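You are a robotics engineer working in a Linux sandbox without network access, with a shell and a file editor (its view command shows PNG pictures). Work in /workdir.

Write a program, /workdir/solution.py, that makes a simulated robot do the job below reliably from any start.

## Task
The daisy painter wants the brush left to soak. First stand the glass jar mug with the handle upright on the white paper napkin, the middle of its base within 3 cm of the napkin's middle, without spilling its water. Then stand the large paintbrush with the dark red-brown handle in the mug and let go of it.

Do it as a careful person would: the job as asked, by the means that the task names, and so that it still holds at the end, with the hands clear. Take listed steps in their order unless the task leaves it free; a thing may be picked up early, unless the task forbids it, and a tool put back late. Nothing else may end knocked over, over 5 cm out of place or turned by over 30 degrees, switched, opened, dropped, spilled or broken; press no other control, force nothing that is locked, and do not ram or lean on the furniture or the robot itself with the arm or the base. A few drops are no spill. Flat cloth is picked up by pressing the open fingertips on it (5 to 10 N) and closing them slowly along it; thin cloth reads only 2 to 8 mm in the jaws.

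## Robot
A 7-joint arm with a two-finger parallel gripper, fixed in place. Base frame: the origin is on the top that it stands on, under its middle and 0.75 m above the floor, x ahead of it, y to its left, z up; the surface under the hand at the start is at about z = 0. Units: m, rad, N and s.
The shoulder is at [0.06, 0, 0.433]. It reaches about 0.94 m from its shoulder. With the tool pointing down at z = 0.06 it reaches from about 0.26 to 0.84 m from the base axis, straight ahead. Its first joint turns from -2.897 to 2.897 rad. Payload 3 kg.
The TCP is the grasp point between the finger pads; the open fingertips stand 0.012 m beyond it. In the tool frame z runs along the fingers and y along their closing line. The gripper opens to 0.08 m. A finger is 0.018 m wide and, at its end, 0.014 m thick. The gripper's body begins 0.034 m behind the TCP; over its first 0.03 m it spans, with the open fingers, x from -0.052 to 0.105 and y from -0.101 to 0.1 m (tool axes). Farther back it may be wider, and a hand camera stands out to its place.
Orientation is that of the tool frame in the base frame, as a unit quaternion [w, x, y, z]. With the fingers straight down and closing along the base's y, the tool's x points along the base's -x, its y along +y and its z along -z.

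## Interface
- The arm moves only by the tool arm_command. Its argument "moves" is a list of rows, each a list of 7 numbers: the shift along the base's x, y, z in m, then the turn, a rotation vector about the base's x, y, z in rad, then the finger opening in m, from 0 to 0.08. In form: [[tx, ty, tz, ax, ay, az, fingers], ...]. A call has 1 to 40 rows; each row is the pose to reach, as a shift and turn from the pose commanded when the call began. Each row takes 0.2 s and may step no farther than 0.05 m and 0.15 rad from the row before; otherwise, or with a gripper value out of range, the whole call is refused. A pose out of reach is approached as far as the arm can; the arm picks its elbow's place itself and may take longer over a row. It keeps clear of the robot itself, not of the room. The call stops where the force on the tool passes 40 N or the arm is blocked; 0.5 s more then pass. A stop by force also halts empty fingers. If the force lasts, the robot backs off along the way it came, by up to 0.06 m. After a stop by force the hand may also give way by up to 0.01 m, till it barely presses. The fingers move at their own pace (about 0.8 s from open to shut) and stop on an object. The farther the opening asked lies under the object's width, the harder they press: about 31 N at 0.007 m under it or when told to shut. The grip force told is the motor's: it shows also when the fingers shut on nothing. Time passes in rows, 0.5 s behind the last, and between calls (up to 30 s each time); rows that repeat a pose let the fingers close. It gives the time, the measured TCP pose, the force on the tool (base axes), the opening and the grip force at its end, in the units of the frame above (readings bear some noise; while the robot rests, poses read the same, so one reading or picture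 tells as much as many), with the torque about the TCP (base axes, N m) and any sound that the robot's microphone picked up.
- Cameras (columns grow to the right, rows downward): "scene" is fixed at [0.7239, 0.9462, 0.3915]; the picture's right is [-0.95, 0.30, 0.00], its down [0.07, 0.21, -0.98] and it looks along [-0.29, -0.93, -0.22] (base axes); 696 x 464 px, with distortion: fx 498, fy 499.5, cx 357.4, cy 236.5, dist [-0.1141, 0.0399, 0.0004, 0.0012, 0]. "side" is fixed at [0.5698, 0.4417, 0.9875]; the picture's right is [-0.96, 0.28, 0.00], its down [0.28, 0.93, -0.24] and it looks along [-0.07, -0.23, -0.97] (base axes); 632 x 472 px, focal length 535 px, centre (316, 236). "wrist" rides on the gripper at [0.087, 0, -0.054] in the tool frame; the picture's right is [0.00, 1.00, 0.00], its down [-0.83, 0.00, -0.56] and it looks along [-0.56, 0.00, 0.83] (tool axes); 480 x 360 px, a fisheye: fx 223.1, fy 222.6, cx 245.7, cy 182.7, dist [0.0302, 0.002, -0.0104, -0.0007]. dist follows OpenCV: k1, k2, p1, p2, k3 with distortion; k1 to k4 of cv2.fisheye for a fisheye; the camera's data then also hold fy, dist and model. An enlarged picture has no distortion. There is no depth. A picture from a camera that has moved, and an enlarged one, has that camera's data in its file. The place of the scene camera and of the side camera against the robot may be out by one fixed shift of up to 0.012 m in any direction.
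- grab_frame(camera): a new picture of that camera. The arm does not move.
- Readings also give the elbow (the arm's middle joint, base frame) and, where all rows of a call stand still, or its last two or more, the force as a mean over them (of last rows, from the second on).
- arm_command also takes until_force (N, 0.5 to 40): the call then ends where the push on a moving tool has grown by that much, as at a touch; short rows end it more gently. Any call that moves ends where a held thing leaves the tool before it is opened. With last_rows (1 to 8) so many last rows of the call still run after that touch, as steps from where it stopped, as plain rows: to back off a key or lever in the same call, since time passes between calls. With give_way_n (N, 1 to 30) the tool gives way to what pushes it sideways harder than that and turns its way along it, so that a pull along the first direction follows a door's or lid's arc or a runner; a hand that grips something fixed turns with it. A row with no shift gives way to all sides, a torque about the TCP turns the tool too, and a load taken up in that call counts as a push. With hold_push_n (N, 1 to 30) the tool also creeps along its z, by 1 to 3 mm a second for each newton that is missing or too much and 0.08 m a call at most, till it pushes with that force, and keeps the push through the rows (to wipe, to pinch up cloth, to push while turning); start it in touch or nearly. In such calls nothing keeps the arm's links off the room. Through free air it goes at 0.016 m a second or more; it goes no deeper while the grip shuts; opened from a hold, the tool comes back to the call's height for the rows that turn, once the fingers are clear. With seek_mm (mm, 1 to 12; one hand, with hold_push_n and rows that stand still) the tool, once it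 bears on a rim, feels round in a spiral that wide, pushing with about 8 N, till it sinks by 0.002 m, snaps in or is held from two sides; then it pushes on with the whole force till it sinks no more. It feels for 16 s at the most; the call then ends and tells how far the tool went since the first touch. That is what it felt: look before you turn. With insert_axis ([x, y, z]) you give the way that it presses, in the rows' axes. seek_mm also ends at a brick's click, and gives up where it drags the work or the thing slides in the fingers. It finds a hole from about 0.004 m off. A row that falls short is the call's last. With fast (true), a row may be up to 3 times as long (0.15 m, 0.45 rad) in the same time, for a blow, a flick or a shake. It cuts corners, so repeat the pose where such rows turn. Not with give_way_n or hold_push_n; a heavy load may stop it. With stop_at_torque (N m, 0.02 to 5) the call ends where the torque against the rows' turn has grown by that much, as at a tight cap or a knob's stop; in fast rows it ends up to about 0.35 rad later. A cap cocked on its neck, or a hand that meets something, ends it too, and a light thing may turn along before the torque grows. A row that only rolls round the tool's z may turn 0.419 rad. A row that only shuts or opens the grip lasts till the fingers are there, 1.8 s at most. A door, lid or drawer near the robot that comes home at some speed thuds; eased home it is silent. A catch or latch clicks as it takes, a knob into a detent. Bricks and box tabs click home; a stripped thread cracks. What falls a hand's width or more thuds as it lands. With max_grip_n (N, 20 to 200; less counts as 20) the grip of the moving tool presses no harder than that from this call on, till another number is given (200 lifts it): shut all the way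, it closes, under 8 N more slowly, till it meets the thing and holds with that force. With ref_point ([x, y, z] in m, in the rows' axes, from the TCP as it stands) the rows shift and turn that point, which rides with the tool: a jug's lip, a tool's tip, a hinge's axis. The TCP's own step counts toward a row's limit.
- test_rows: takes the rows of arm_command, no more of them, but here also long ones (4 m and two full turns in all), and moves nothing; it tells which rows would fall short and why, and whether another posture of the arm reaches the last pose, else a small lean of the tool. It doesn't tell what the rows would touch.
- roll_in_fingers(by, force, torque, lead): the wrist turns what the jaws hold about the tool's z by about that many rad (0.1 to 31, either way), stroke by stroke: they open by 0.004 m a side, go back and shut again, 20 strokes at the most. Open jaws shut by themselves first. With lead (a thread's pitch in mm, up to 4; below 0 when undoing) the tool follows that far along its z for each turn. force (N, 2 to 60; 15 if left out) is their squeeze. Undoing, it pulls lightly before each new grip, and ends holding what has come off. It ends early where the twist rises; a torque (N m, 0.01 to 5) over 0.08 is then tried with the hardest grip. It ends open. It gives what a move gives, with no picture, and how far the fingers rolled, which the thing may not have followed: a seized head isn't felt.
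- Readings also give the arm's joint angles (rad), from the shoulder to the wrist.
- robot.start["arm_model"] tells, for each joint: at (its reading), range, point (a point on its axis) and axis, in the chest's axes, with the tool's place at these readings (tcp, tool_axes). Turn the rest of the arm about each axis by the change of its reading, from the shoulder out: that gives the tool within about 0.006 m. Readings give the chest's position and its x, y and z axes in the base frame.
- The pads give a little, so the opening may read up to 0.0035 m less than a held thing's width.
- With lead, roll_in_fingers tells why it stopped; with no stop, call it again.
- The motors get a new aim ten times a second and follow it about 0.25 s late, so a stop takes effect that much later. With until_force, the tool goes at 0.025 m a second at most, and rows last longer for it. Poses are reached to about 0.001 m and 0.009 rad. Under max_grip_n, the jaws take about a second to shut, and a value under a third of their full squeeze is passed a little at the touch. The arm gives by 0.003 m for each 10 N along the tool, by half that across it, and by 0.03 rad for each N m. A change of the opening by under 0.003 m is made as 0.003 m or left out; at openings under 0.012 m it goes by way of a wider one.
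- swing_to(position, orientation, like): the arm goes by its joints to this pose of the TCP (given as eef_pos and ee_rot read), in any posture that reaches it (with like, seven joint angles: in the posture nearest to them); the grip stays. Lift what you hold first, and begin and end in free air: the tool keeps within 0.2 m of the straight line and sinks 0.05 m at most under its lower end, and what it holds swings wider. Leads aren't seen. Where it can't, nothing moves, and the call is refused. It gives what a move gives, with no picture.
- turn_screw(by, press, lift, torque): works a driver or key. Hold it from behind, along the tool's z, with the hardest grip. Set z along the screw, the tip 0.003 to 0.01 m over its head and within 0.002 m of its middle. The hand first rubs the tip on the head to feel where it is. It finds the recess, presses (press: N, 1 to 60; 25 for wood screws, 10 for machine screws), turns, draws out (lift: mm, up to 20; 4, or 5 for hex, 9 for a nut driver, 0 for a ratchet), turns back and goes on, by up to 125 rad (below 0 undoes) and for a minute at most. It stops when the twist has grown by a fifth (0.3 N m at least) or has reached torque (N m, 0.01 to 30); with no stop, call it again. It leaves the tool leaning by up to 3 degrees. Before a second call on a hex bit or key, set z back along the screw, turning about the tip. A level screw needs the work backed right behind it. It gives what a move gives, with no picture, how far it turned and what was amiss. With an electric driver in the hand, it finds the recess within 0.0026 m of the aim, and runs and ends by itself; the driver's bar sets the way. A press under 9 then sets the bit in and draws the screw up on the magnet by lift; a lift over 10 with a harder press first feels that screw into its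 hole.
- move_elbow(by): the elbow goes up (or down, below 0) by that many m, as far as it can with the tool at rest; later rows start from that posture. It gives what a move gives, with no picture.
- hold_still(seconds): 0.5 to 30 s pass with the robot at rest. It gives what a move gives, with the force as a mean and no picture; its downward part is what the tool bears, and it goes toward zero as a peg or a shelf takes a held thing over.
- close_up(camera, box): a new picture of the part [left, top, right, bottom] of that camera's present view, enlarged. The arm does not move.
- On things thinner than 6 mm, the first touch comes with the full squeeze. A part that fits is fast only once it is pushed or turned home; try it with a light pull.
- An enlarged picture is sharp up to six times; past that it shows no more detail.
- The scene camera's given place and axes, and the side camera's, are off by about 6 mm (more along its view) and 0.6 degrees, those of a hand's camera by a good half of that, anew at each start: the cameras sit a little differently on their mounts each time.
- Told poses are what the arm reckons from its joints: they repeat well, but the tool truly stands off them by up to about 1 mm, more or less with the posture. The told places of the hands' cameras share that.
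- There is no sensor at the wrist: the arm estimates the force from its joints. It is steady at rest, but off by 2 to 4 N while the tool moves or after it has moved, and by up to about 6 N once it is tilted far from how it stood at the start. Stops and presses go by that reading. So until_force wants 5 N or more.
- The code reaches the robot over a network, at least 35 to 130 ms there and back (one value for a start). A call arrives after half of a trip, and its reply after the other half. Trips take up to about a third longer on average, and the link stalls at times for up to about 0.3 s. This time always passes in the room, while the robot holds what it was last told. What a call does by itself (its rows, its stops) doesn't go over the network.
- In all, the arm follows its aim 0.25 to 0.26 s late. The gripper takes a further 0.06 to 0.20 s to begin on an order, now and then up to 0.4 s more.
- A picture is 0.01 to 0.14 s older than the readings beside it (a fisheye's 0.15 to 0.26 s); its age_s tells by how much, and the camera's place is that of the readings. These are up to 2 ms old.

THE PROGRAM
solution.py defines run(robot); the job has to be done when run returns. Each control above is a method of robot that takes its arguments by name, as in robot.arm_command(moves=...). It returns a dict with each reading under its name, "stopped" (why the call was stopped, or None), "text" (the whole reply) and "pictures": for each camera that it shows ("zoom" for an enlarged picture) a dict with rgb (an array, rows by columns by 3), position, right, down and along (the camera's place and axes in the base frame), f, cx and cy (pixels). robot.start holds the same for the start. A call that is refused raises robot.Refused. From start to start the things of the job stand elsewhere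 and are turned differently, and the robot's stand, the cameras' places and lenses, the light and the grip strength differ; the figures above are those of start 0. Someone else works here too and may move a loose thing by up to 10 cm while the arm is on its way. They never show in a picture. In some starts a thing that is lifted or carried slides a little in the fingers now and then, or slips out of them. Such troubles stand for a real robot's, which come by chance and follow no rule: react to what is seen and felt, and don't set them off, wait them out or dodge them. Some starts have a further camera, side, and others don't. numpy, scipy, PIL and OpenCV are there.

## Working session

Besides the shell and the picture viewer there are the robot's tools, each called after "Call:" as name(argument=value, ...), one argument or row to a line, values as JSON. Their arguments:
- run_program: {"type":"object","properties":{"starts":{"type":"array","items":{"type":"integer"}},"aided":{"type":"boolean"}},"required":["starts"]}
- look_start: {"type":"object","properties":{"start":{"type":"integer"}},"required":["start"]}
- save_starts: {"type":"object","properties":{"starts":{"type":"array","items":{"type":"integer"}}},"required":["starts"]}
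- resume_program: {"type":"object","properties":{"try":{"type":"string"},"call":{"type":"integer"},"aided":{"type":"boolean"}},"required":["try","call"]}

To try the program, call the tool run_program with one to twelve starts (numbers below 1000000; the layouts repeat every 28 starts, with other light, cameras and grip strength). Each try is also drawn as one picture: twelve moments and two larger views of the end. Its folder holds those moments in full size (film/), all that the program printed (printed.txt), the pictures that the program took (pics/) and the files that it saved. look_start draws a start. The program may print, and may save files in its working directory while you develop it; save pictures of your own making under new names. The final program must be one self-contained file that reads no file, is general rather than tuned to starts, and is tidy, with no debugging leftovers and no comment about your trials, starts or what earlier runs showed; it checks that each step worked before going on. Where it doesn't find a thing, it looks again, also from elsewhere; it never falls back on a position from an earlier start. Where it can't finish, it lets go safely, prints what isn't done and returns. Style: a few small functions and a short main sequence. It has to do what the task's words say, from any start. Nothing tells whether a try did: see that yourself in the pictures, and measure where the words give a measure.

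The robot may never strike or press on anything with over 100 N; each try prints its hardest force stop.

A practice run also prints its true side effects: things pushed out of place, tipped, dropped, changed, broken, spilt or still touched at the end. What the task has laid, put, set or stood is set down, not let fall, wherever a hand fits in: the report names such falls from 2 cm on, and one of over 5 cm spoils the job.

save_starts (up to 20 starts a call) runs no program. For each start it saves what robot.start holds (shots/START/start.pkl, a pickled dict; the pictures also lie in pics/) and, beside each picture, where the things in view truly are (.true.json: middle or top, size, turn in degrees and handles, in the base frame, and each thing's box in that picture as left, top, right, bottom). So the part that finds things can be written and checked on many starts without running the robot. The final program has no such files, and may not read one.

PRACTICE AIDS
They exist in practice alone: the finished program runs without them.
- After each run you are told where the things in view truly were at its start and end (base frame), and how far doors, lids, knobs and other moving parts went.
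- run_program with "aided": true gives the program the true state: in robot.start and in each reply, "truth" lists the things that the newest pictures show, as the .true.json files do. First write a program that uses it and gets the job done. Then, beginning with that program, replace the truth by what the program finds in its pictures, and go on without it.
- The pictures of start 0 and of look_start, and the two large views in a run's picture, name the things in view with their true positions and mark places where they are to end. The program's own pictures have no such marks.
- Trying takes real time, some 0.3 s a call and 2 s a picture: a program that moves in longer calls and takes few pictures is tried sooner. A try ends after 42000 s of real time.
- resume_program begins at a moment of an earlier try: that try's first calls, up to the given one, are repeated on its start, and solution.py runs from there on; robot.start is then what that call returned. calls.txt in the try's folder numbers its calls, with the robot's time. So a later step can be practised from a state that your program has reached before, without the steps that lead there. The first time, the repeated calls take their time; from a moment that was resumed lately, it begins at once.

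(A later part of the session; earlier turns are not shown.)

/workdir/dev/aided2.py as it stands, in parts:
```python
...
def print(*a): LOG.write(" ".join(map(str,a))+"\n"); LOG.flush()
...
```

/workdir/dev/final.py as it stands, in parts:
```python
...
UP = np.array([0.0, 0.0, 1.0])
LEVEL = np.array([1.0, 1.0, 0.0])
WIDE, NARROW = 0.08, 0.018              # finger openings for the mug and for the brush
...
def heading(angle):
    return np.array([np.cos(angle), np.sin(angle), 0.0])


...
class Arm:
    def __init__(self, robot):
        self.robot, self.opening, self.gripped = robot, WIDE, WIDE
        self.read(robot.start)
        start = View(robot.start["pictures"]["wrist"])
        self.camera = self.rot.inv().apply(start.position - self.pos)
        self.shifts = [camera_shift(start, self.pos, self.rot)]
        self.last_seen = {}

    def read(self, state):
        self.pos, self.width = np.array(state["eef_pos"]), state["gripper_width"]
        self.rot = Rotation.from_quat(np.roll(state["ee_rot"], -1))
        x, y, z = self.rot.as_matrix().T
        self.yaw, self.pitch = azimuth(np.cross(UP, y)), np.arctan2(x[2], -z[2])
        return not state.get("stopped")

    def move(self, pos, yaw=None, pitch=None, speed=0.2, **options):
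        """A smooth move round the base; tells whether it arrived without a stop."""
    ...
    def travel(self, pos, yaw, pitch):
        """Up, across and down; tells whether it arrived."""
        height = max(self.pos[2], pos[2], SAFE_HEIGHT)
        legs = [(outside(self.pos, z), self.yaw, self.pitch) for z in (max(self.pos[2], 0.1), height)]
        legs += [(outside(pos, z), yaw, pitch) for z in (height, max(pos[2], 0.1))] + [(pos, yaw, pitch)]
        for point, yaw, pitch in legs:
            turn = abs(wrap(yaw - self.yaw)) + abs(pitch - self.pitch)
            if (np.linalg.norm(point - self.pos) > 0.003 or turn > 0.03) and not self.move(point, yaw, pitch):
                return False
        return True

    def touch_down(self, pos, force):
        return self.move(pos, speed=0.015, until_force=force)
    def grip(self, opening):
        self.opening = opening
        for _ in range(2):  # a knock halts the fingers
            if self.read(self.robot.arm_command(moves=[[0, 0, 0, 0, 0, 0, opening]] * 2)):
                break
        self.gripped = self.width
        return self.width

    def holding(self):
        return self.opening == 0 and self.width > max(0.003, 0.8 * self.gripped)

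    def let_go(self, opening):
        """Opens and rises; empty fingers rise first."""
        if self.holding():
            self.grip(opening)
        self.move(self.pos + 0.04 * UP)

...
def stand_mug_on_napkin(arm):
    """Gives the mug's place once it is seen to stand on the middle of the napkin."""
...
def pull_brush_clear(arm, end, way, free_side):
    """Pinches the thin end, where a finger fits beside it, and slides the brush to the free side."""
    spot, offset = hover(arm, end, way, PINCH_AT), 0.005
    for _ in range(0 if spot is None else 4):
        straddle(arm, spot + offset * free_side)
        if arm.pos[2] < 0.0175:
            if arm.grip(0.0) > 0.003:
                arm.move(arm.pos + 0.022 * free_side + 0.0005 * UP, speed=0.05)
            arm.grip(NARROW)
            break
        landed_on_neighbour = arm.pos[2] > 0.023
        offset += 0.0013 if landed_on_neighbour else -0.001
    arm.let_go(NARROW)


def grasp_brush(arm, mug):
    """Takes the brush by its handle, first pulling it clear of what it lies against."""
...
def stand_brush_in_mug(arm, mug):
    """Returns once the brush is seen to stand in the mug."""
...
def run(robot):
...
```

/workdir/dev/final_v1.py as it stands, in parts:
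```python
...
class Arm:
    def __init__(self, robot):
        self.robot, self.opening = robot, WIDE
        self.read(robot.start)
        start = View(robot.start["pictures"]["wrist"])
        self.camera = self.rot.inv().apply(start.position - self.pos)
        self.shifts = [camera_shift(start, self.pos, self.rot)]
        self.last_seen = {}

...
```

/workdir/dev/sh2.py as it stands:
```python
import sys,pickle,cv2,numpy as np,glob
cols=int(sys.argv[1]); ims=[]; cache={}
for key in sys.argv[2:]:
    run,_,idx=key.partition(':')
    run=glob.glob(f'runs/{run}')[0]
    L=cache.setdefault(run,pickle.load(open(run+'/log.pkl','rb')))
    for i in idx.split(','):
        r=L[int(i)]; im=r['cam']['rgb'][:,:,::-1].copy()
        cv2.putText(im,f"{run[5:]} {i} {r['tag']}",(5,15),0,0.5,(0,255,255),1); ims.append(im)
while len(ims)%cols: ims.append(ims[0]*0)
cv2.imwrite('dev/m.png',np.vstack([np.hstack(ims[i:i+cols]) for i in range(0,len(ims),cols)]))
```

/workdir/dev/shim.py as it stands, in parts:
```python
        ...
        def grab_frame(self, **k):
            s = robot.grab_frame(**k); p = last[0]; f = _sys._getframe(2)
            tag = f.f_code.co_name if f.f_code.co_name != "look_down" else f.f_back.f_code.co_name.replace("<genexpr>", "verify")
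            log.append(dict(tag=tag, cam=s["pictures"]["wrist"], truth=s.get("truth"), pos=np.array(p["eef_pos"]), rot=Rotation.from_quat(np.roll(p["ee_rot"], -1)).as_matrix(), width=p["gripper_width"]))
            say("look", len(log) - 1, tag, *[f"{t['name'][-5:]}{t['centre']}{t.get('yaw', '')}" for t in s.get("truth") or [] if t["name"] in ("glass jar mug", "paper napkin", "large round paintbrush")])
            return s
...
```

```bash
cd /workdir && for s in 51 61 58; do grep -v "^look\|fit_handle\|mug_slide\|find_napkin" runs/016_start$s/trace.txt | awk '/ mv n/{ if ($0~/stopped/) {print "STOP",$1,$6,$12,$19,$20,$21,$22,$23,$24,$25,$26} else if ($3=="n2" && $14>10) print "grip",$6,$12; next} {print}' | sed 's/^ *//; s/ -> /:/; s/, 0.0\]/]/; s/, 0.005\].*//' | tr '\n' '|' | cut -c1-2000; echo; echo; done; grep -n -B4 -A3 "limit" runs/016_start58/trace.txt | cut -c1-170
python3 - <<'E'
import pickle,subprocess
a=[]
for s in (51,61,58):
    L=pickle.load(open(f'runs/016_start{s}/log.pkl','rb'))
    g=[i for i,r in enumerate(L) if r['tag']=='grasp_mug'][1]; h=[i for i,r in enumerate(L) if r['tag']=='hover'][-1]
    a.append(f'016_start{s}:{g},{h-1},{h}')
subprocess.run(['python3','dev/sh2.py','3',*a])
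E
```

```text
find_mug:(0.462, [0.324, 0.3527])|find_mug:(0.712, [0.3101, 0.3996])|find_mug:(0.807, [0.3108, 0.396])|find_mug:(0.634, [0.3048, 0.394])|mug_still_at:True|grip 0.1103] 0.0609|grasp_mug:True|STOP 51.1 0.1211] 0.0609 the force on the tool changed by as|STOP 52.6 0.1209] 0.0607 the force on the tool changed by as|find_mug:(0.887, [0.6188, 0.234])|find_mug:(0.598, [0.6208, 0.238])|mug_still_at:True|grip 0.1138] 0.0662|grip 0.1204] 0.0605|grasp_mug:True|STOP 92.4 0.1145] 0.0605 the force on the tool changed by as|STOP 93.7 0.1141] 0.0605 the force on the tool changed by as|find_mug:(0.851, [0.6868, 0.1099])|stands_on_paper:True|stand_mug_on_napkin:[0.6868, 0.1099]|find_handle:(0.842, [0.3994, 0.1323|find_handle:(0.836, [0.3969, 0.1345|brush_pose:([0.3352, 0.0764|bare_desk:True|bare_desk:False|hover:[0.3433, 0.0864]|grip 0.0129] 0.0059|find_handle:(0.808, [0.379, 0.1532|brush_pose:([0.3181, 0.0966|bare_desk:True|bare_desk:True|hover:None|grasp_brush:False|find_handle:(0.939, [0.2908, 0.1457|find_handle:(0.914, [0.2902, 0.1443|brush_pose:([0.2297, 0.0873|bare_desk:True|bare_desk:True|hover:[0.2788, 0.1362]|grip 0.014] 0.0081|grasp_brush:True|find_mug:(0.832, [0.6868, 0.1139])|mug_still_at:True|carry_brush:True|brush_swing:-0.153|brush_swing:-0.070|insert_brush:None|handle_in_mug:True|stand_brush_in_mug:None|


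find_mug:(0.371, [0.3388, 0.3965])|find_mug:(0.691, [0.3236, 0.4417])|find_mug:(0.886, [0.3244, 0.4368])|find_mug:(0.641, [0.3204, 0.4348])|mug_still_at:True|grip 0.1102] 0.0615|grasp_mug:True|STOP 51.3 0.121] 0.0615 the force on the tool changed by as|STOP 52.5 0.121] 0.0615 the force on the tool changed by as|find_mug:(0.731, [0.4646, 0.3113])|find_mug:(0.404, [0.4726, 0.3013])|mug_still_at:True|grip 0.1149] 0.0671|grip 0.1192] 0.0641|grasp_mug:True|STOP 98.5 0.12] 0.0619 the force on the tool changed by as|STOP 99.9 0.1196] 0.0617 the force on the tool changed by as|find_mug:(0.919, [0.6258, 0.103])|stands_on_paper:True|stand_mug_on_napkin:[0.6258, 0.103]|find_handle:(0.800, [0.3321, 0.1355|find_handle:(0.832, [0.3255, 0.1359|brush_pose:([0.2645, 0.0784|bare_desk:True|bare_desk:False|hover:[0.2738, 0.0866]|grip 0.0137] 0.006|find_handle:(0.879, [0.3108, 0.1558|brush_pose:([0.2476, 0.0988|bare_desk:True|bare_desk:True|hover:None|grasp_brush:False|find_handle:(0.827, [0.3147, 0.2436|find_handle:(0.870, [0.3155, 0.2439|brush_pose:([0.2557, 0.1855|bare_desk:True|bare_desk:True|hover:[0.3053, 0.2329]|grip 0.0131] 0.0085|grasp_brush:True|find_mug:(0.865, [0.6258, 0.109])|mug_still_at:True|carry_brush:True|brush_swing:-0.064|brush_swing:0.000|insert_brush:None|handle_in_mug:True|stand_brush_in_mug:None|


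find_mug:(0.636, [0.3826, 0.0604])|find_mug:(0.925, [0.381, 0.0671])|find_mug:(0.612, [0.379, 0.0651])|mug_still_at:True|grip 0.1102] 0.0604|grasp_mug:True|STOP 39.5 0.1345] 0.0642 the force on the tool passed its limit|STOP 40.9 0.1328] 0.0 the force on the tool changed by as|find_mug:(0.923, [0.4371, 0.132])|find_mug:(0.590, [0.4351, 0.128])|mug_still_at:True|grip 0.1109] 0.0616|grasp_mug:True|STOP 83.4 0.1151] 0.0616 the force on the tool changed by as|STOP 84.8 0.1147] 0.0616 the force on the tool changed by as|find_mug:(0.963, [0.4409, 0.4035])|stands_on_paper:True|stand_mug_on_napkin:[0.4409, 0.4035]|find_handle:(0.874, [0.6267, 0.1866|find_handle:(0.923, [0.6262, 0.1856|brush_pose:([0.7092, 0.1825|bare_desk:True|bare_desk:False|hover:[0.696, 0.1826]|grip 0.0129] 0.0061|find_handle:(0.906, [0.6258, 0.1585|brush_pose:([0.7076, 0.155|bare_desk:True|bare_desk:True|hover:[0.6375, 0.1579]|grip 0.0124] 0.0084|grasp_brush:True|find_handle:(0.909, [0.6681, 0.1602|find_handle:(0.908, [0.667, 0.1611|brush_pose:([0.751, 0.1671|bare_desk:True|bare_desk:True|hover:[0.6809, 0.1618]|grip 0.0128] 0.0084|grasp_brush:True|find_mug:(0.854, [0.4389, 0.4095])|mug_still_at:True|carry_brush:True|brush_swing:-0.024|brush_swing:0.000|insert_brush:None|handle_in_mug:True|stand_brush_in_mug:None|


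23-  32.7 mv n18 [0.3809, 0.0669, 0.1098] F [-0.3, 0.1, -0.6] w 0.0802 ff 0.0  
24-  34.5 mv n2 [0.3811, 0.067, 0.1102] F [-1.5, 0.1, -0.8] w 0.0604 ff 24.9  
25-  grasp_mug -> True
26-  36.1 mv n5 [0.3806, 0.0667, 0.1319] F [-0.6, -0.4, -5.7] w 0.0604 ff 24.4  
27:  39.5 mv n35 [0.4369, 0.1151, 0.1345] F [1.5, -0.8, -0.1] w 0.0642 ff 0.1 stopped in row 14: the force on the tool passed its limit at 49 N (the readings are from aft
28-  40.9 mv n13 [0.4372, 0.1137, 0.1328] F [0.5, -5.2, 8.1] w 0.0 ff 18.8 stopped in row 4: the force on the tool changed by as much as was asked; the commanded pose now
29-  42.3 mv n4 [0.4368, 0.1158, 0.1703] F [-0.6, 0.8, -0.6] w 0.0 ff 18.3  
30-  43.9 mv n5 [0.4364, 0.115, 0.2881] F [1.1, 0.1, -0.7] w 0.0798 ff 0.0  
```

View /workdir/dev/m.png

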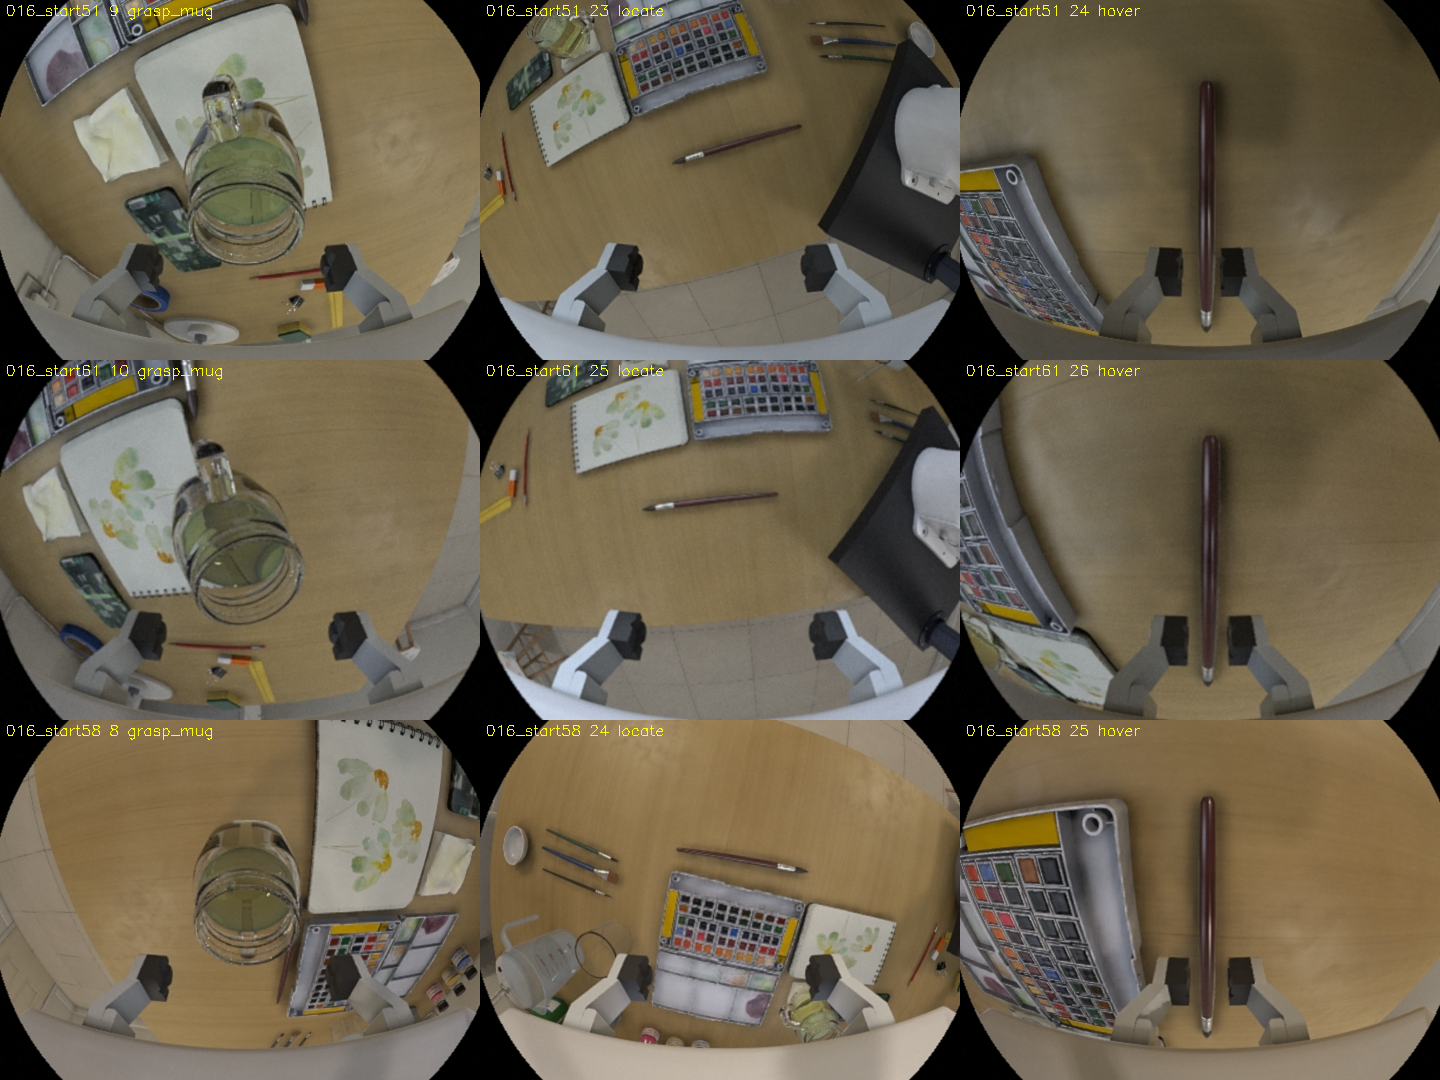

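```bash
cd /workdir && python3 - <<'E'
s=open('dev/final.py').read()
def rep(a,b):
    global s
    assert s.count(a)==1,(s.count(a),a)
    s=s.replace(a,b)
rep('self.robot, self.opening, self.gripped = robot, WIDE, WIDE','self.robot, self.opening = robot, WIDE')
rep('''        self.gripped = self.width
''','')
rep('''        self.rot = Rotation.from_quat(np.roll(state["ee_rot"], -1))
''','''        self.holding = self.opening == 0 and self.width > 0.003 and state["finger_force"] > 8
        self.rot = Rotation.from_quat(np.roll(state["ee_rot"], -1))
''')
rep('''    def holding(self):
        return self.opening == 0 and self.width > max(0.003, 0.8 * self.gripped)

''','')
rep('''        """Opens and rises; empty fingers rise first."""
        if self.holding():
            self.grip(opening)
''','''        """Opens and rises. Empty fingers only ease off, since what slipped out may stand against them."""
        self.grip(opening if self.holding else min(self.width + 0.004, WIDE))
''')
s=s.replace('.holding()','.holding')
rep('''                arm.move(arm.pos + 0.022 * free_side + 0.0005 * UP, speed=0.05)
            arm.grip(NARROW)
''','''                arm.move(arm.pos + 0.022 * free_side + 0.0005 * UP, speed=0.05)
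''')
rep('''            return True
        arm.grip(NARROW)
''','''            return True
''')
open('dev/final.py','w').write(s)
E
cat > dev/raised.py <<'E'

def run(robot):
    arm = Arm(robot)
    mug = stand_mug_on_napkin(arm)
    T = {t["name"]: t for t in robot.grab_frame(camera="wrist")["truth"]}
    book = np.array(T["sketchbook"]["centre"]) * LEVEL; u = heading(np.radians(T["sketchbook"]["yaw"])); v = np.cross(UP, u)
    mode = 0 if mug[0] > 0.65 else 1 if mug[0] > 0.55 else 2
    for _ in range(5):
        if grasp_brush(arm, mug):
            spot = [book + 0.27 * u - 0.02 * v, book + 0.1 * u - 0.06 * v, book + 0.27 * u - 0.06 * v][mode]
            arm.move(arm.pos + 0.025 * UP); arm.move(spot + 0.04 * UP, arm.yaw + [0.1, 0.3, -0.5][mode])
            if arm.holding: arm.let_go(0.03); break
    stand_brush_in_mug(arm, mug)
_r = run
def run(robot):
    try: _r(robot)
    except Unfinished as e: print(e)
E
cat dev/final.py dev/raised.py dev/shim.py > solution.py; python3 -c "import solution"
```

```text
(no output)
```

Call:
run_program(
  starts=[51,61,58],
  aided=true,
)

```text
start 51: the program ran to its end; ended at 176 s after 107 calls; force stops 0; side effects: none; picture: runs/017_start51/film.png
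truly, at the start (base frame, m): glass jar mug middle [0.298, 0.386, 0.059], turned -135.0 degrees; paper napkin middle [0.684, 0.112, 0.003], its own corners [[0.68, 0.175, 0.0], [0.68, 0.175, 0.001], [0.679, 0.17, 0.015], [0.685, 0.17, 0.012]], 24% lying open; large round paintbrush middle [0.417, 0.155, 0.005], turned 43.0 degrees
truly, at the end (base frame, m): glass jar mug middle [0.669, 0.097, 0.062], turned -136.0 degrees; paper napkin middle [0.683, 0.111, 0.003], its own corners [[0.681, 0.173, 0.013], [0.681, 0.172, 0.014], [0.678, 0.169, 0.017], [0.684, 0.168, 0.016]], 24% lying open; large round paintbrush middle [0.693, 0.099, 0.111], turned 145.0 degrees; long sponge strip middle [0.523, 0.141, 0.007]; deep violet paint pan middle [0.517, 0.118, 0.007], turned -134.0 degrees; emerald paint pan middle [0.501, 0.133, 0.007], turned -45.0 degrees; scarlet paint pan middle [0.531, 0.104, 0.007], turned -135.0 degrees; short sponge piece middle [0.554, 0.111, 0.007]; red ochre paint pan middle [0.49, 0.145, 0.007], turned -45.0 degrees; violet paint pan middle [0.505, 0.107, 0.007], turned -135.0 degrees; bright red paint pan middle [0.52, 0.092, 0.007], turned -135.0 degrees; white paint pan middle [0.546, 0.089, 0.007], turned -135.0 degrees; viridian paint pan middle [0.487, 0.119, 0.007], turned -45.0 degrees; pan tray middle [0.525, 0.098, 0.007], turned -135.0 degrees; burnt sienna paint pan middle [0.475, 0.13, 0.007], turned -46.0 degrees; flesh tint paint pan middle [0.534, 0.078, 0.007], turned -134.0 degrees
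truly, parts that move: paint box lid turns from 0 (shut) to 180 (open) degrees: 180 at the start, 180 to 180 on the way, 180 at the end

start 61: the program ran to its end; ended at 214 s after 127 calls; force stops 0; side effects: none; picture: runs/017_start61/film.png
truly, at the start (base frame, m): glass jar mug middle [0.312, 0.425, 0.059], turned -135.0 degrees; paper napkin middle [0.613, 0.112, 0.003], its own corners [[0.61, 0.175, 0.0], [0.609, 0.175, 0.001], [0.609, 0.17, 0.015], [0.615, 0.17, 0.012]], 24% lying open; large round paintbrush middle [0.347, 0.154, 0.005], turned 43.0 degrees
truly, at the end (base frame, m): glass jar mug middle [0.601, 0.099, 0.062], turned -135.0 degrees; paper napkin middle [0.612, 0.111, 0.003], its own corners [[0.611, 0.175, 0.0], [0.612, 0.173, 0.001], [0.608, 0.17, 0.015], [0.614, 0.169, 0.014]], 24% lying open; large round paintbrush middle [0.625, 0.103, 0.111], turned 145.0 degrees; long sponge strip middle [0.453, 0.141, 0.007]; short sponge piece middle [0.483, 0.11, 0.007]; deep violet paint pan middle [0.446, 0.118, 0.007], turned -135.0 degrees; scarlet paint pan middle [0.461, 0.103, 0.007], turned -135.0 degrees; emerald paint pan middle [0.431, 0.133, 0.007], turned -45.0 degrees; white paint pan middle [0.475, 0.089, 0.007], turned -135.0 degrees; red ochre paint pan middle [0.419, 0.144, 0.007], turned -45.0 degrees; violet paint pan middle [0.435, 0.106, 0.007], turned -135.0 degrees; bright red paint pan middle [0.449, 0.092, 0.007], turned -135.0 degrees; pan tray middle [0.455, 0.098, 0.007], turned -135.0 degrees; viridian paint pan middle [0.416, 0.118, 0.007], turned -45.0 degrees; flesh tint paint pan middle [0.463, 0.078, 0.007], turned -134.0 degrees; burnt sienna paint pan middle [0.405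, 0.13, 0.007], turned -46.0 degrees
truly, parts that move: paint box lid turns from 0 (shut) to 180 (open) degrees: 180 at the start, 180 to 180 on the way, 180 at the end

start 58: the program ran to its end; ended at 280 s after 185 calls; force stops 0; side effects: paint box was pushed out of place; box sponge left was pushed out of place; box sponge stub was pushed out of place; picture: runs/017_start58/film.png
truly, at the start (base frame, m): glass jar mug middle [0.397, 0.067, 0.059], turned 0.0 degrees; paper napkin middle [0.437, 0.405, 0.003], its own corners [[0.395, 0.357, 0.0], [0.396, 0.357, 0.001], [0.4, 0.36, 0.015], [0.395, 0.365, 0.012]], 24% lying open; large round paintbrush middle [0.596, 0.186, 0.005], turned 178.0 degrees; desk fan vanes middle [-0.068, 0.533, 0.265], turned to 0.0 degrees (shut 0.0, open 180.0); phone middle [0.285, 0.405, 0.005], turned 2.0 degrees; pencil middle [0.14, 0.25, 0.004], turned 82.0 degrees; eraser middle [0.091, 0.225, 0.006], turned 71.0 degrees; binder clip middle [0.029, 0.282, 0.005], turned 20.0 degrees; masking tape middle [0.14, 0.57, 0.013], turned 0.0 degrees; desk fan speed dial middle [-0.042, 0.519, 0.047], turned to 0.0 degrees (shut 0.0, open 120.0); desk fan middle [-0.104, 0.552, 0.2], turned 62.0 degrees; desk fan plug middle [0.28, 0.708, 0.13], turned 0.0 degrees; daisy painting middle [0.395, 0.27, 0.011], its own corners [[0.294, 0.194, 0.011], [0.5, 0.2, 0.011], [0.495, 0.346, 0.011], [0.29, 0.339, 0.011]], 100% lying open; sketchbook middle [0.397, 0.27, 0.007], turned 2.0 degrees
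truly, at the end (base frame, m): glass jar mug middle [0.441, 0.45, 0.063], turned 5.0 degrees; paper napkin middle [0.428, 0.438, 0.004], its own corners [[0.388, 0.392, 0.01], [0.39, 0.391, 0.012], [0.395, 0.396, 0.026], [0.393, 0.398, 0.024]], 20% lying open; large round paintbrush middle [0.631, 0.237, 0.005], turned 151.0 degrees; daisy painting middle [0.41, 0.315, 0.011], its own corners [[0.35, 0.204, 0.011], [0.535, 0.295, 0.011], [0.47, 0.425, 0.011], [0.286, 0.334, 0.011]], 100% lying open; sketchbook middle [0.413, 0.316, 0.007], turned 26.0 degrees; phone middle [0.285, 0.406, 0.005], turned 3.0 degrees; short sponge piece middle [0.583, 0.399, 0.007]; long sponge strip middle [0.572, 0.358, 0.007]; white paint pan middle [0.607, 0.402, 0.007], turned -15.0 degrees; scarlet paint pan middle [0.602, 0.383, 0.007], turned -15.0 degrees; deep violet paint pan middle [0.597, 0.363, 0.007], turned -15.0 degrees; emerald paint pan middle [0.592, 0.343, 0.007], turned 75.0 degrees; pan tray middle [0.609, 0.38, 0.007], turned -15.0 degrees; red ochre paint pan middle [0.588, 0.328, 0.007], turned 75.0 degrees; flesh tint paint pan middle [0.623, 0.398, 0.007], turned -15.0 degrees; bright red paint pan middle [0.618, 0.378, 0.007], turned -15.0 degrees
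truly, parts that move: desk fan vanes turns from 0 (shut) to 180 (open) degrees: 0 at the start, 0 to 0 on the way, 0 at the end; desk fan speed dial turns from 0 (shut) to 120 (open) degrees: 0 at the start, 0 to 0 on the way, 0 at the end; window handle turns from 0 (shut) to 90 (open) degrees: 0 at the start, 0 to 0 on the way, 0 at the end
the mug does not stand on the napkin
```

```bash
cd /workdir && cut -c1-175 runs/017_start58/trace.txt | sed 's/apkin\[/n[/; s/stopped in row/STOP/' | sed -n 14,110p
```

```text
  21.0 mv n6 [0.3725, 0.1206, 0.2883] F [0.3, 1.2, -1.9] w 0.0802 ff 0.0  
look 3 locate r mug[0.397, 0.067, 0.059]0.0 n[0.437, 0.405, 0.003] brush[0.596, 0.186, 0.005]178.0
  find_mug -> (0.934, [0.3811, 0.066, 0.0])
  26.5 mv n24 [0.3802, 0.0666, 0.2882] F [-0.2, -0.8, -1.1] w 0.0802 ff 0.1  
  28.4 mv n6 [0.3815, 0.0656, 0.155] F [-0.2, 0.3, 0.8] w 0.0802 ff 0.1  
look 4 grasp_mug r mug[0.397, 0.067, 0.059]0.0 n[0.437, 0.405, 0.003] brush[0.596, 0.186, 0.005]178.0
  find_mug -> (0.616, [0.3791, 0.066, 0.0])
  mug_still_at -> True
  32.7 mv n18 [0.3809, 0.066, 0.1099] F [-0.1, -0.3, -0.8] w 0.0802 ff 0.0  
  34.5 mv n2 [0.3808, 0.0663, 0.1103] F [-0.5, -0.2, 0.2] w 0.0604 ff 24.4  
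  grasp_mug -> True
look 5 carry_mug r mug[0.397, 0.066, 0.059]0.0 n[0.437, 0.405, 0.003] brush[0.596, 0.186, 0.005]178.0
look 6 carry r mug[0.397, 0.066, 0.059]0.0 n[0.437, 0.405, 0.003] brush[0.596, 0.186, 0.005]178.0
  mug_slide -> 0.000
  36.3 mv n5 [0.381, 0.0663, 0.1322] F [-0.2, 0.1, -6.4] w 0.0604 ff 24.7  
look 7 carry r mug[0.397, 0.066, 0.081]0.0 n[0.437, 0.405, 0.003] brush[0.596, 0.186, 0.005]178.0
  mug_slide -> 0.000
  38.9 mv n10 [0.3902, 0.1207, 0.1324] F [-0.3, 0.1, -6.6] w 0.0604 ff 25.6  
look 8 carry r mug[0.407, 0.12, 0.081]0.0 n[0.437, 0.405, 0.003] brush[0.596, 0.186, 0.005]178.0
  mug_slide -> 0.001
  41.6 mv n10 [0.399, 0.1759, 0.133] F [-0.2, 0.9, -5.1] w 0.0604 ff 25.1  
look 9 carry r mug[0.416, 0.175, 0.082]0.0 n[0.437, 0.405, 0.003] brush[0.596, 0.186, 0.005]178.0
  mug_slide -> 0.001
  44.2 mv n10 [0.4084, 0.2298, 0.1327] F [1.3, 0.0, -5.8] w 0.0604 ff 24.7  
look 10 carry r mug[0.425, 0.23, 0.081]0.0 n[0.437, 0.405, 0.003] brush[0.596, 0.186, 0.005]178.0
  mug_slide -> 0.000
  46.9 mv n10 [0.4167, 0.2839, 0.1321] F [0.3, 0.2, -5.4] w 0.0604 ff 25.2  
look 11 carry_mug r mug[0.434, 0.284, 0.081]0.0 n[0.437, 0.405, 0.003] brush[0.596, 0.186, 0.005]178.0
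  find_napkin -> (0.755, [0.4377, 0.405, 0.0])
look 12 carry r mug[0.434, 0.284, 0.081]0.0 n[0.437, 0.405, 0.003] brush[0.596, 0.186, 0.005]178.0
  mug_slide -> 0.000
  49.6 mv n10 [0.427, 0.3448, 0.1357] F [-0.7, 0.8, -7.2] w 0.0604 ff 25.5  
look 13 carry r mug[0.444, 0.344, 0.085]0.0 n[0.437, 0.405, 0.003] brush[0.596, 0.186, 0.005]178.0
  mug_slide -> 0.000
  52.3 mv n10 [0.4385, 0.4051, 0.1364] F [-0.9, -0.5, -5.7] w 0.0604 ff 25.0  
  55.0 mv n14 [0.439, 0.4056, 0.1143] F [1.5, -1.6, -2.2] w 0.0604 ff 24.8 STOP 11: the force on the tool changed by as much as was asked; the commanded pose now lie
  56.4 mv n7 [0.4387, 0.4054, 0.1141] F [0.9, -1.8, -0.5] w 0.0604 ff 25.0 STOP 4: the force on the tool changed by as much as was asked; the commanded pose now lies
  57.9 mv n2 [0.4384, 0.4053, 0.1132] F [1.1, -0.3, 1.6] w 0.0794 ff 0.0  
  59.3 mv n4 [0.4381, 0.405, 0.1532] F [0.0, 0.0, -0.4] w 0.0794 ff 0.1  
  61.1 mv n6 [0.4381, 0.4047, 0.2881] F [0.9, 0.4, 0.4] w 0.0794 ff 0.1  
  67.7 mv n30 [0.3968, 0.4498, 0.2881] F [0.7, -1.8, -1.0] w 0.0794 ff 0.0  
look 14 locate r mug[0.456, 0.404, 0.062]0.0 n[0.439, 0.404, 0.003] brush[0.596, 0.186, 0.005]178.0
  find_mug -> (0.945, [0.4398, 0.4018, 0.0])
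  stands_on_paper -> True
  stand_mug_on_napkin -> [0.4398, 0.4018, 0.0]
look 15 run r mug[0.456, 0.404, 0.062]0.0 n[0.439, 0.404, 0.003] brush[0.596, 0.186, 0.005]178.0
  69.6 mv n6 [0.3973, 0.4505, 0.438] F [0.9, 0.6, 0.0] w 0.0794 ff 0.1  
  71.4 mv n6 [0.3618, 0.3199, 0.4384] F [0.7, -0.9, -1.5] w 0.0794 ff 0.1  
look 16 guesses r mug[0.456, 0.404, 0.062]0.0 n[0.439, 0.404, 0.003] brush[0.596, 0.186, 0.005]178.0
  find_handle -> (0.896, [0.6245, 0.1866, 0.005], [-0.9986, 0.0523, 0.0])
  75.5 mv n10 [0.6079, 0.2447, 0.4387] F [-0.2, 0.5, -1.4] w 0.0794 ff 0.0  
  77.2 mv n6 [0.6069, 0.2448, 0.2871] F [0.9, -0.5, -1.3] w 0.0794 ff 0.1  
look 17 locate r mug[0.456, 0.404, 0.062]0.0 n[0.439, 0.404, 0.003] brush[0.596, 0.186, 0.005]178.0
  find_handle -> (0.938, [0.6258, 0.1857, 0.005], [-0.9986, 0.0523, 0.0])
  fit_handle -> (0.909, [0.7091, 0.182, 0.005], [-0.9992, 0.0406, 0.0])
  fit_handle -> (0.744, [0.5408, 0.1894, 0.005], [0.9989, -0.0462, 0.0])
  brush_pose -> ([0.7091, 0.182, 0.005], [-0.9992, 0.0406, 0.0])
  bare_desk -> True
  bare_desk -> False
  81.8 mv n17 [0.6919, 0.1826, 0.2873] F [-1.6, 1.7, -0.6] w 0.0182 ff 0.1  
  83.8 mv n7 [0.6927, 0.1823, 0.1004] F [-1.5, 0.1, -1.2] w 0.0182 ff 0.1  
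  85.1 mv n4 [0.692, 0.1835, 0.0424] F [0.5, 0.3, -1.8] w 0.0182 ff 0.0  
look 18 hover r mug[0.456, 0.404, 0.062]0.0 n[0.439, 0.404, 0.003] brush[0.596, 0.186, 0.005]178.0
  fit_handle -> (0.807, [0.7131, 0.1816, 0.005], [-0.9993, 0.0375, 0.0])
  hover -> [0.6961, 0.1822, 0.0]
  86.7 mv n4 [0.6955, 0.1775, 0.0337] F [-0.2, -0.8, 0.1] w 0.0182 ff 0.1  
  89.0 mv n9 [0.6964, 0.1765, 0.0123] F [-0.8, -0.8, 0.6] w 0.0182 ff 0.1  
  90.2 mv n2 [0.6964, 0.1765, 0.0123] F [-0.7, -1.0, 0.4] w 0.0061 ff 25.0  
  91.8 mv n5 [0.6952, 0.1549, 0.0129] F [0.2, 1.7, 0.2] w 0.0061 ff 24.7  
  92.9 mv n2 [0.6952, 0.1549, 0.0128] F [0.1, 1.8, 0.0] w 0.0179 ff 0.0  
  94.1 mv n3 [0.6951, 0.1548, 0.0531] F [0.7, -0.6, -0.5] w 0.0179 ff 0.1  
  95.5 mv n4 [0.6946, 0.1553, 0.1002] F [-0.5, 0.1, -2.0] w 0.0802 ff 0.0  
  97.4 mv n7 [0.6958, 0.1542, 0.2883] F [0.3, -0.6, -1.1] w 0.0802 ff 0.0  
  101.4 mv n17 [0.6087, 0.2437, 0.2881] F [0.2, -0.7, -1.4] w 0.0802 ff 0.2  
look 19 locate r mug[0.456, 0.404, 0.062]0.0 n[0.439, 0.404, 0.003] brush[0.594, 0.158, 0.005]178.0
  find_handle -> (0.937, [0.6241, 0.1568, 0.005], [1.0, 0.0, 0.0])
  fit_handle -> (0.771, [0.5393, 0.1604, 0.005], [0.9992, -0.0396, 0.0])
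  fit_handle -> (0.877, [0.7074, 0.1547, 0.005], [-0.9995, 0.0301, 0.0])
  brush_pose -> ([0.7074, 0.1547, 0.005], [-0.9995, 0.0301, 0.0])
  bare_desk -> True
  bare_desk -> True
  105.9 mv n17 [0.6351, 0.157, 0.2875] F [0.5, 0.8, -1.0] w 0.0179 ff 0.1  
  107.9 mv n7 [0.6352, 0.1569, 0.0991] F [0.3, -1.0, 0.3] w 0.0179 ff 0.0  
  109.3 mv n4 [0.6354, 0.1562, 0.0431] F [-0.3, -0.8, -1.7] w 0.0179 ff 0.0  
look 20 hover r mug[0.456, 0.404, 0.062]0.0 n[0.439, 0.404, 0.003] brush[0.526, 0.123, 0.005]179.0
  fit_handle -> (0.000, [0.705, 0.1545, 0.005], [-0.9999, -0.014, 0.0])
  hover -> None
  110.4 mv n2 [0.6359, 0.1566, 0.0431] F [-0.9, -0.3, -1.0] w 0.022 ff 0.0  
  111.8 mv n4 [0.6358, 0.1565, 0.0834] F [0.4, -0.8, -0.1] w 0.022 ff 0.0  
  grasp_brush -> False
  113.2 mv n3 [0.6356, 0.1565, 0.1] F [0.1, -0.7, -1.7] w 0.0802 ff 0.0  
  115.2 mv n7 [0.6355, 0.1564, 0.288] F [-0.1, -0.5, -0.7] w 0.0802 ff 0.0  
  119.4 mv n18 [0.6099, 0.2158, 0.2878] F [-0.2, -1.1, 0.0] w 0.0802 ff 0.1  
look 21 locate r mug[0.456, 0.404, 0.062]0.0 n[0.439, 0.404, 0.003] brush[0.526, 0.123, 0.005]179.0
  find_handle -> (0.942, [0.556, 0.1217, 0.005], [1.0, 0.0, 0.0])
  121.2 mv n4 [0.5427, 0.1809, 0.2881] F [1.1, 0.4, -1.5] w 0.0802 ff 0.0  
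look 22 locate r mug[0.456, 0.404, 0.062]0.0 n[0.439, 0.404, 0.003] brush[0.526, 0.123, 0.005]179.0
```

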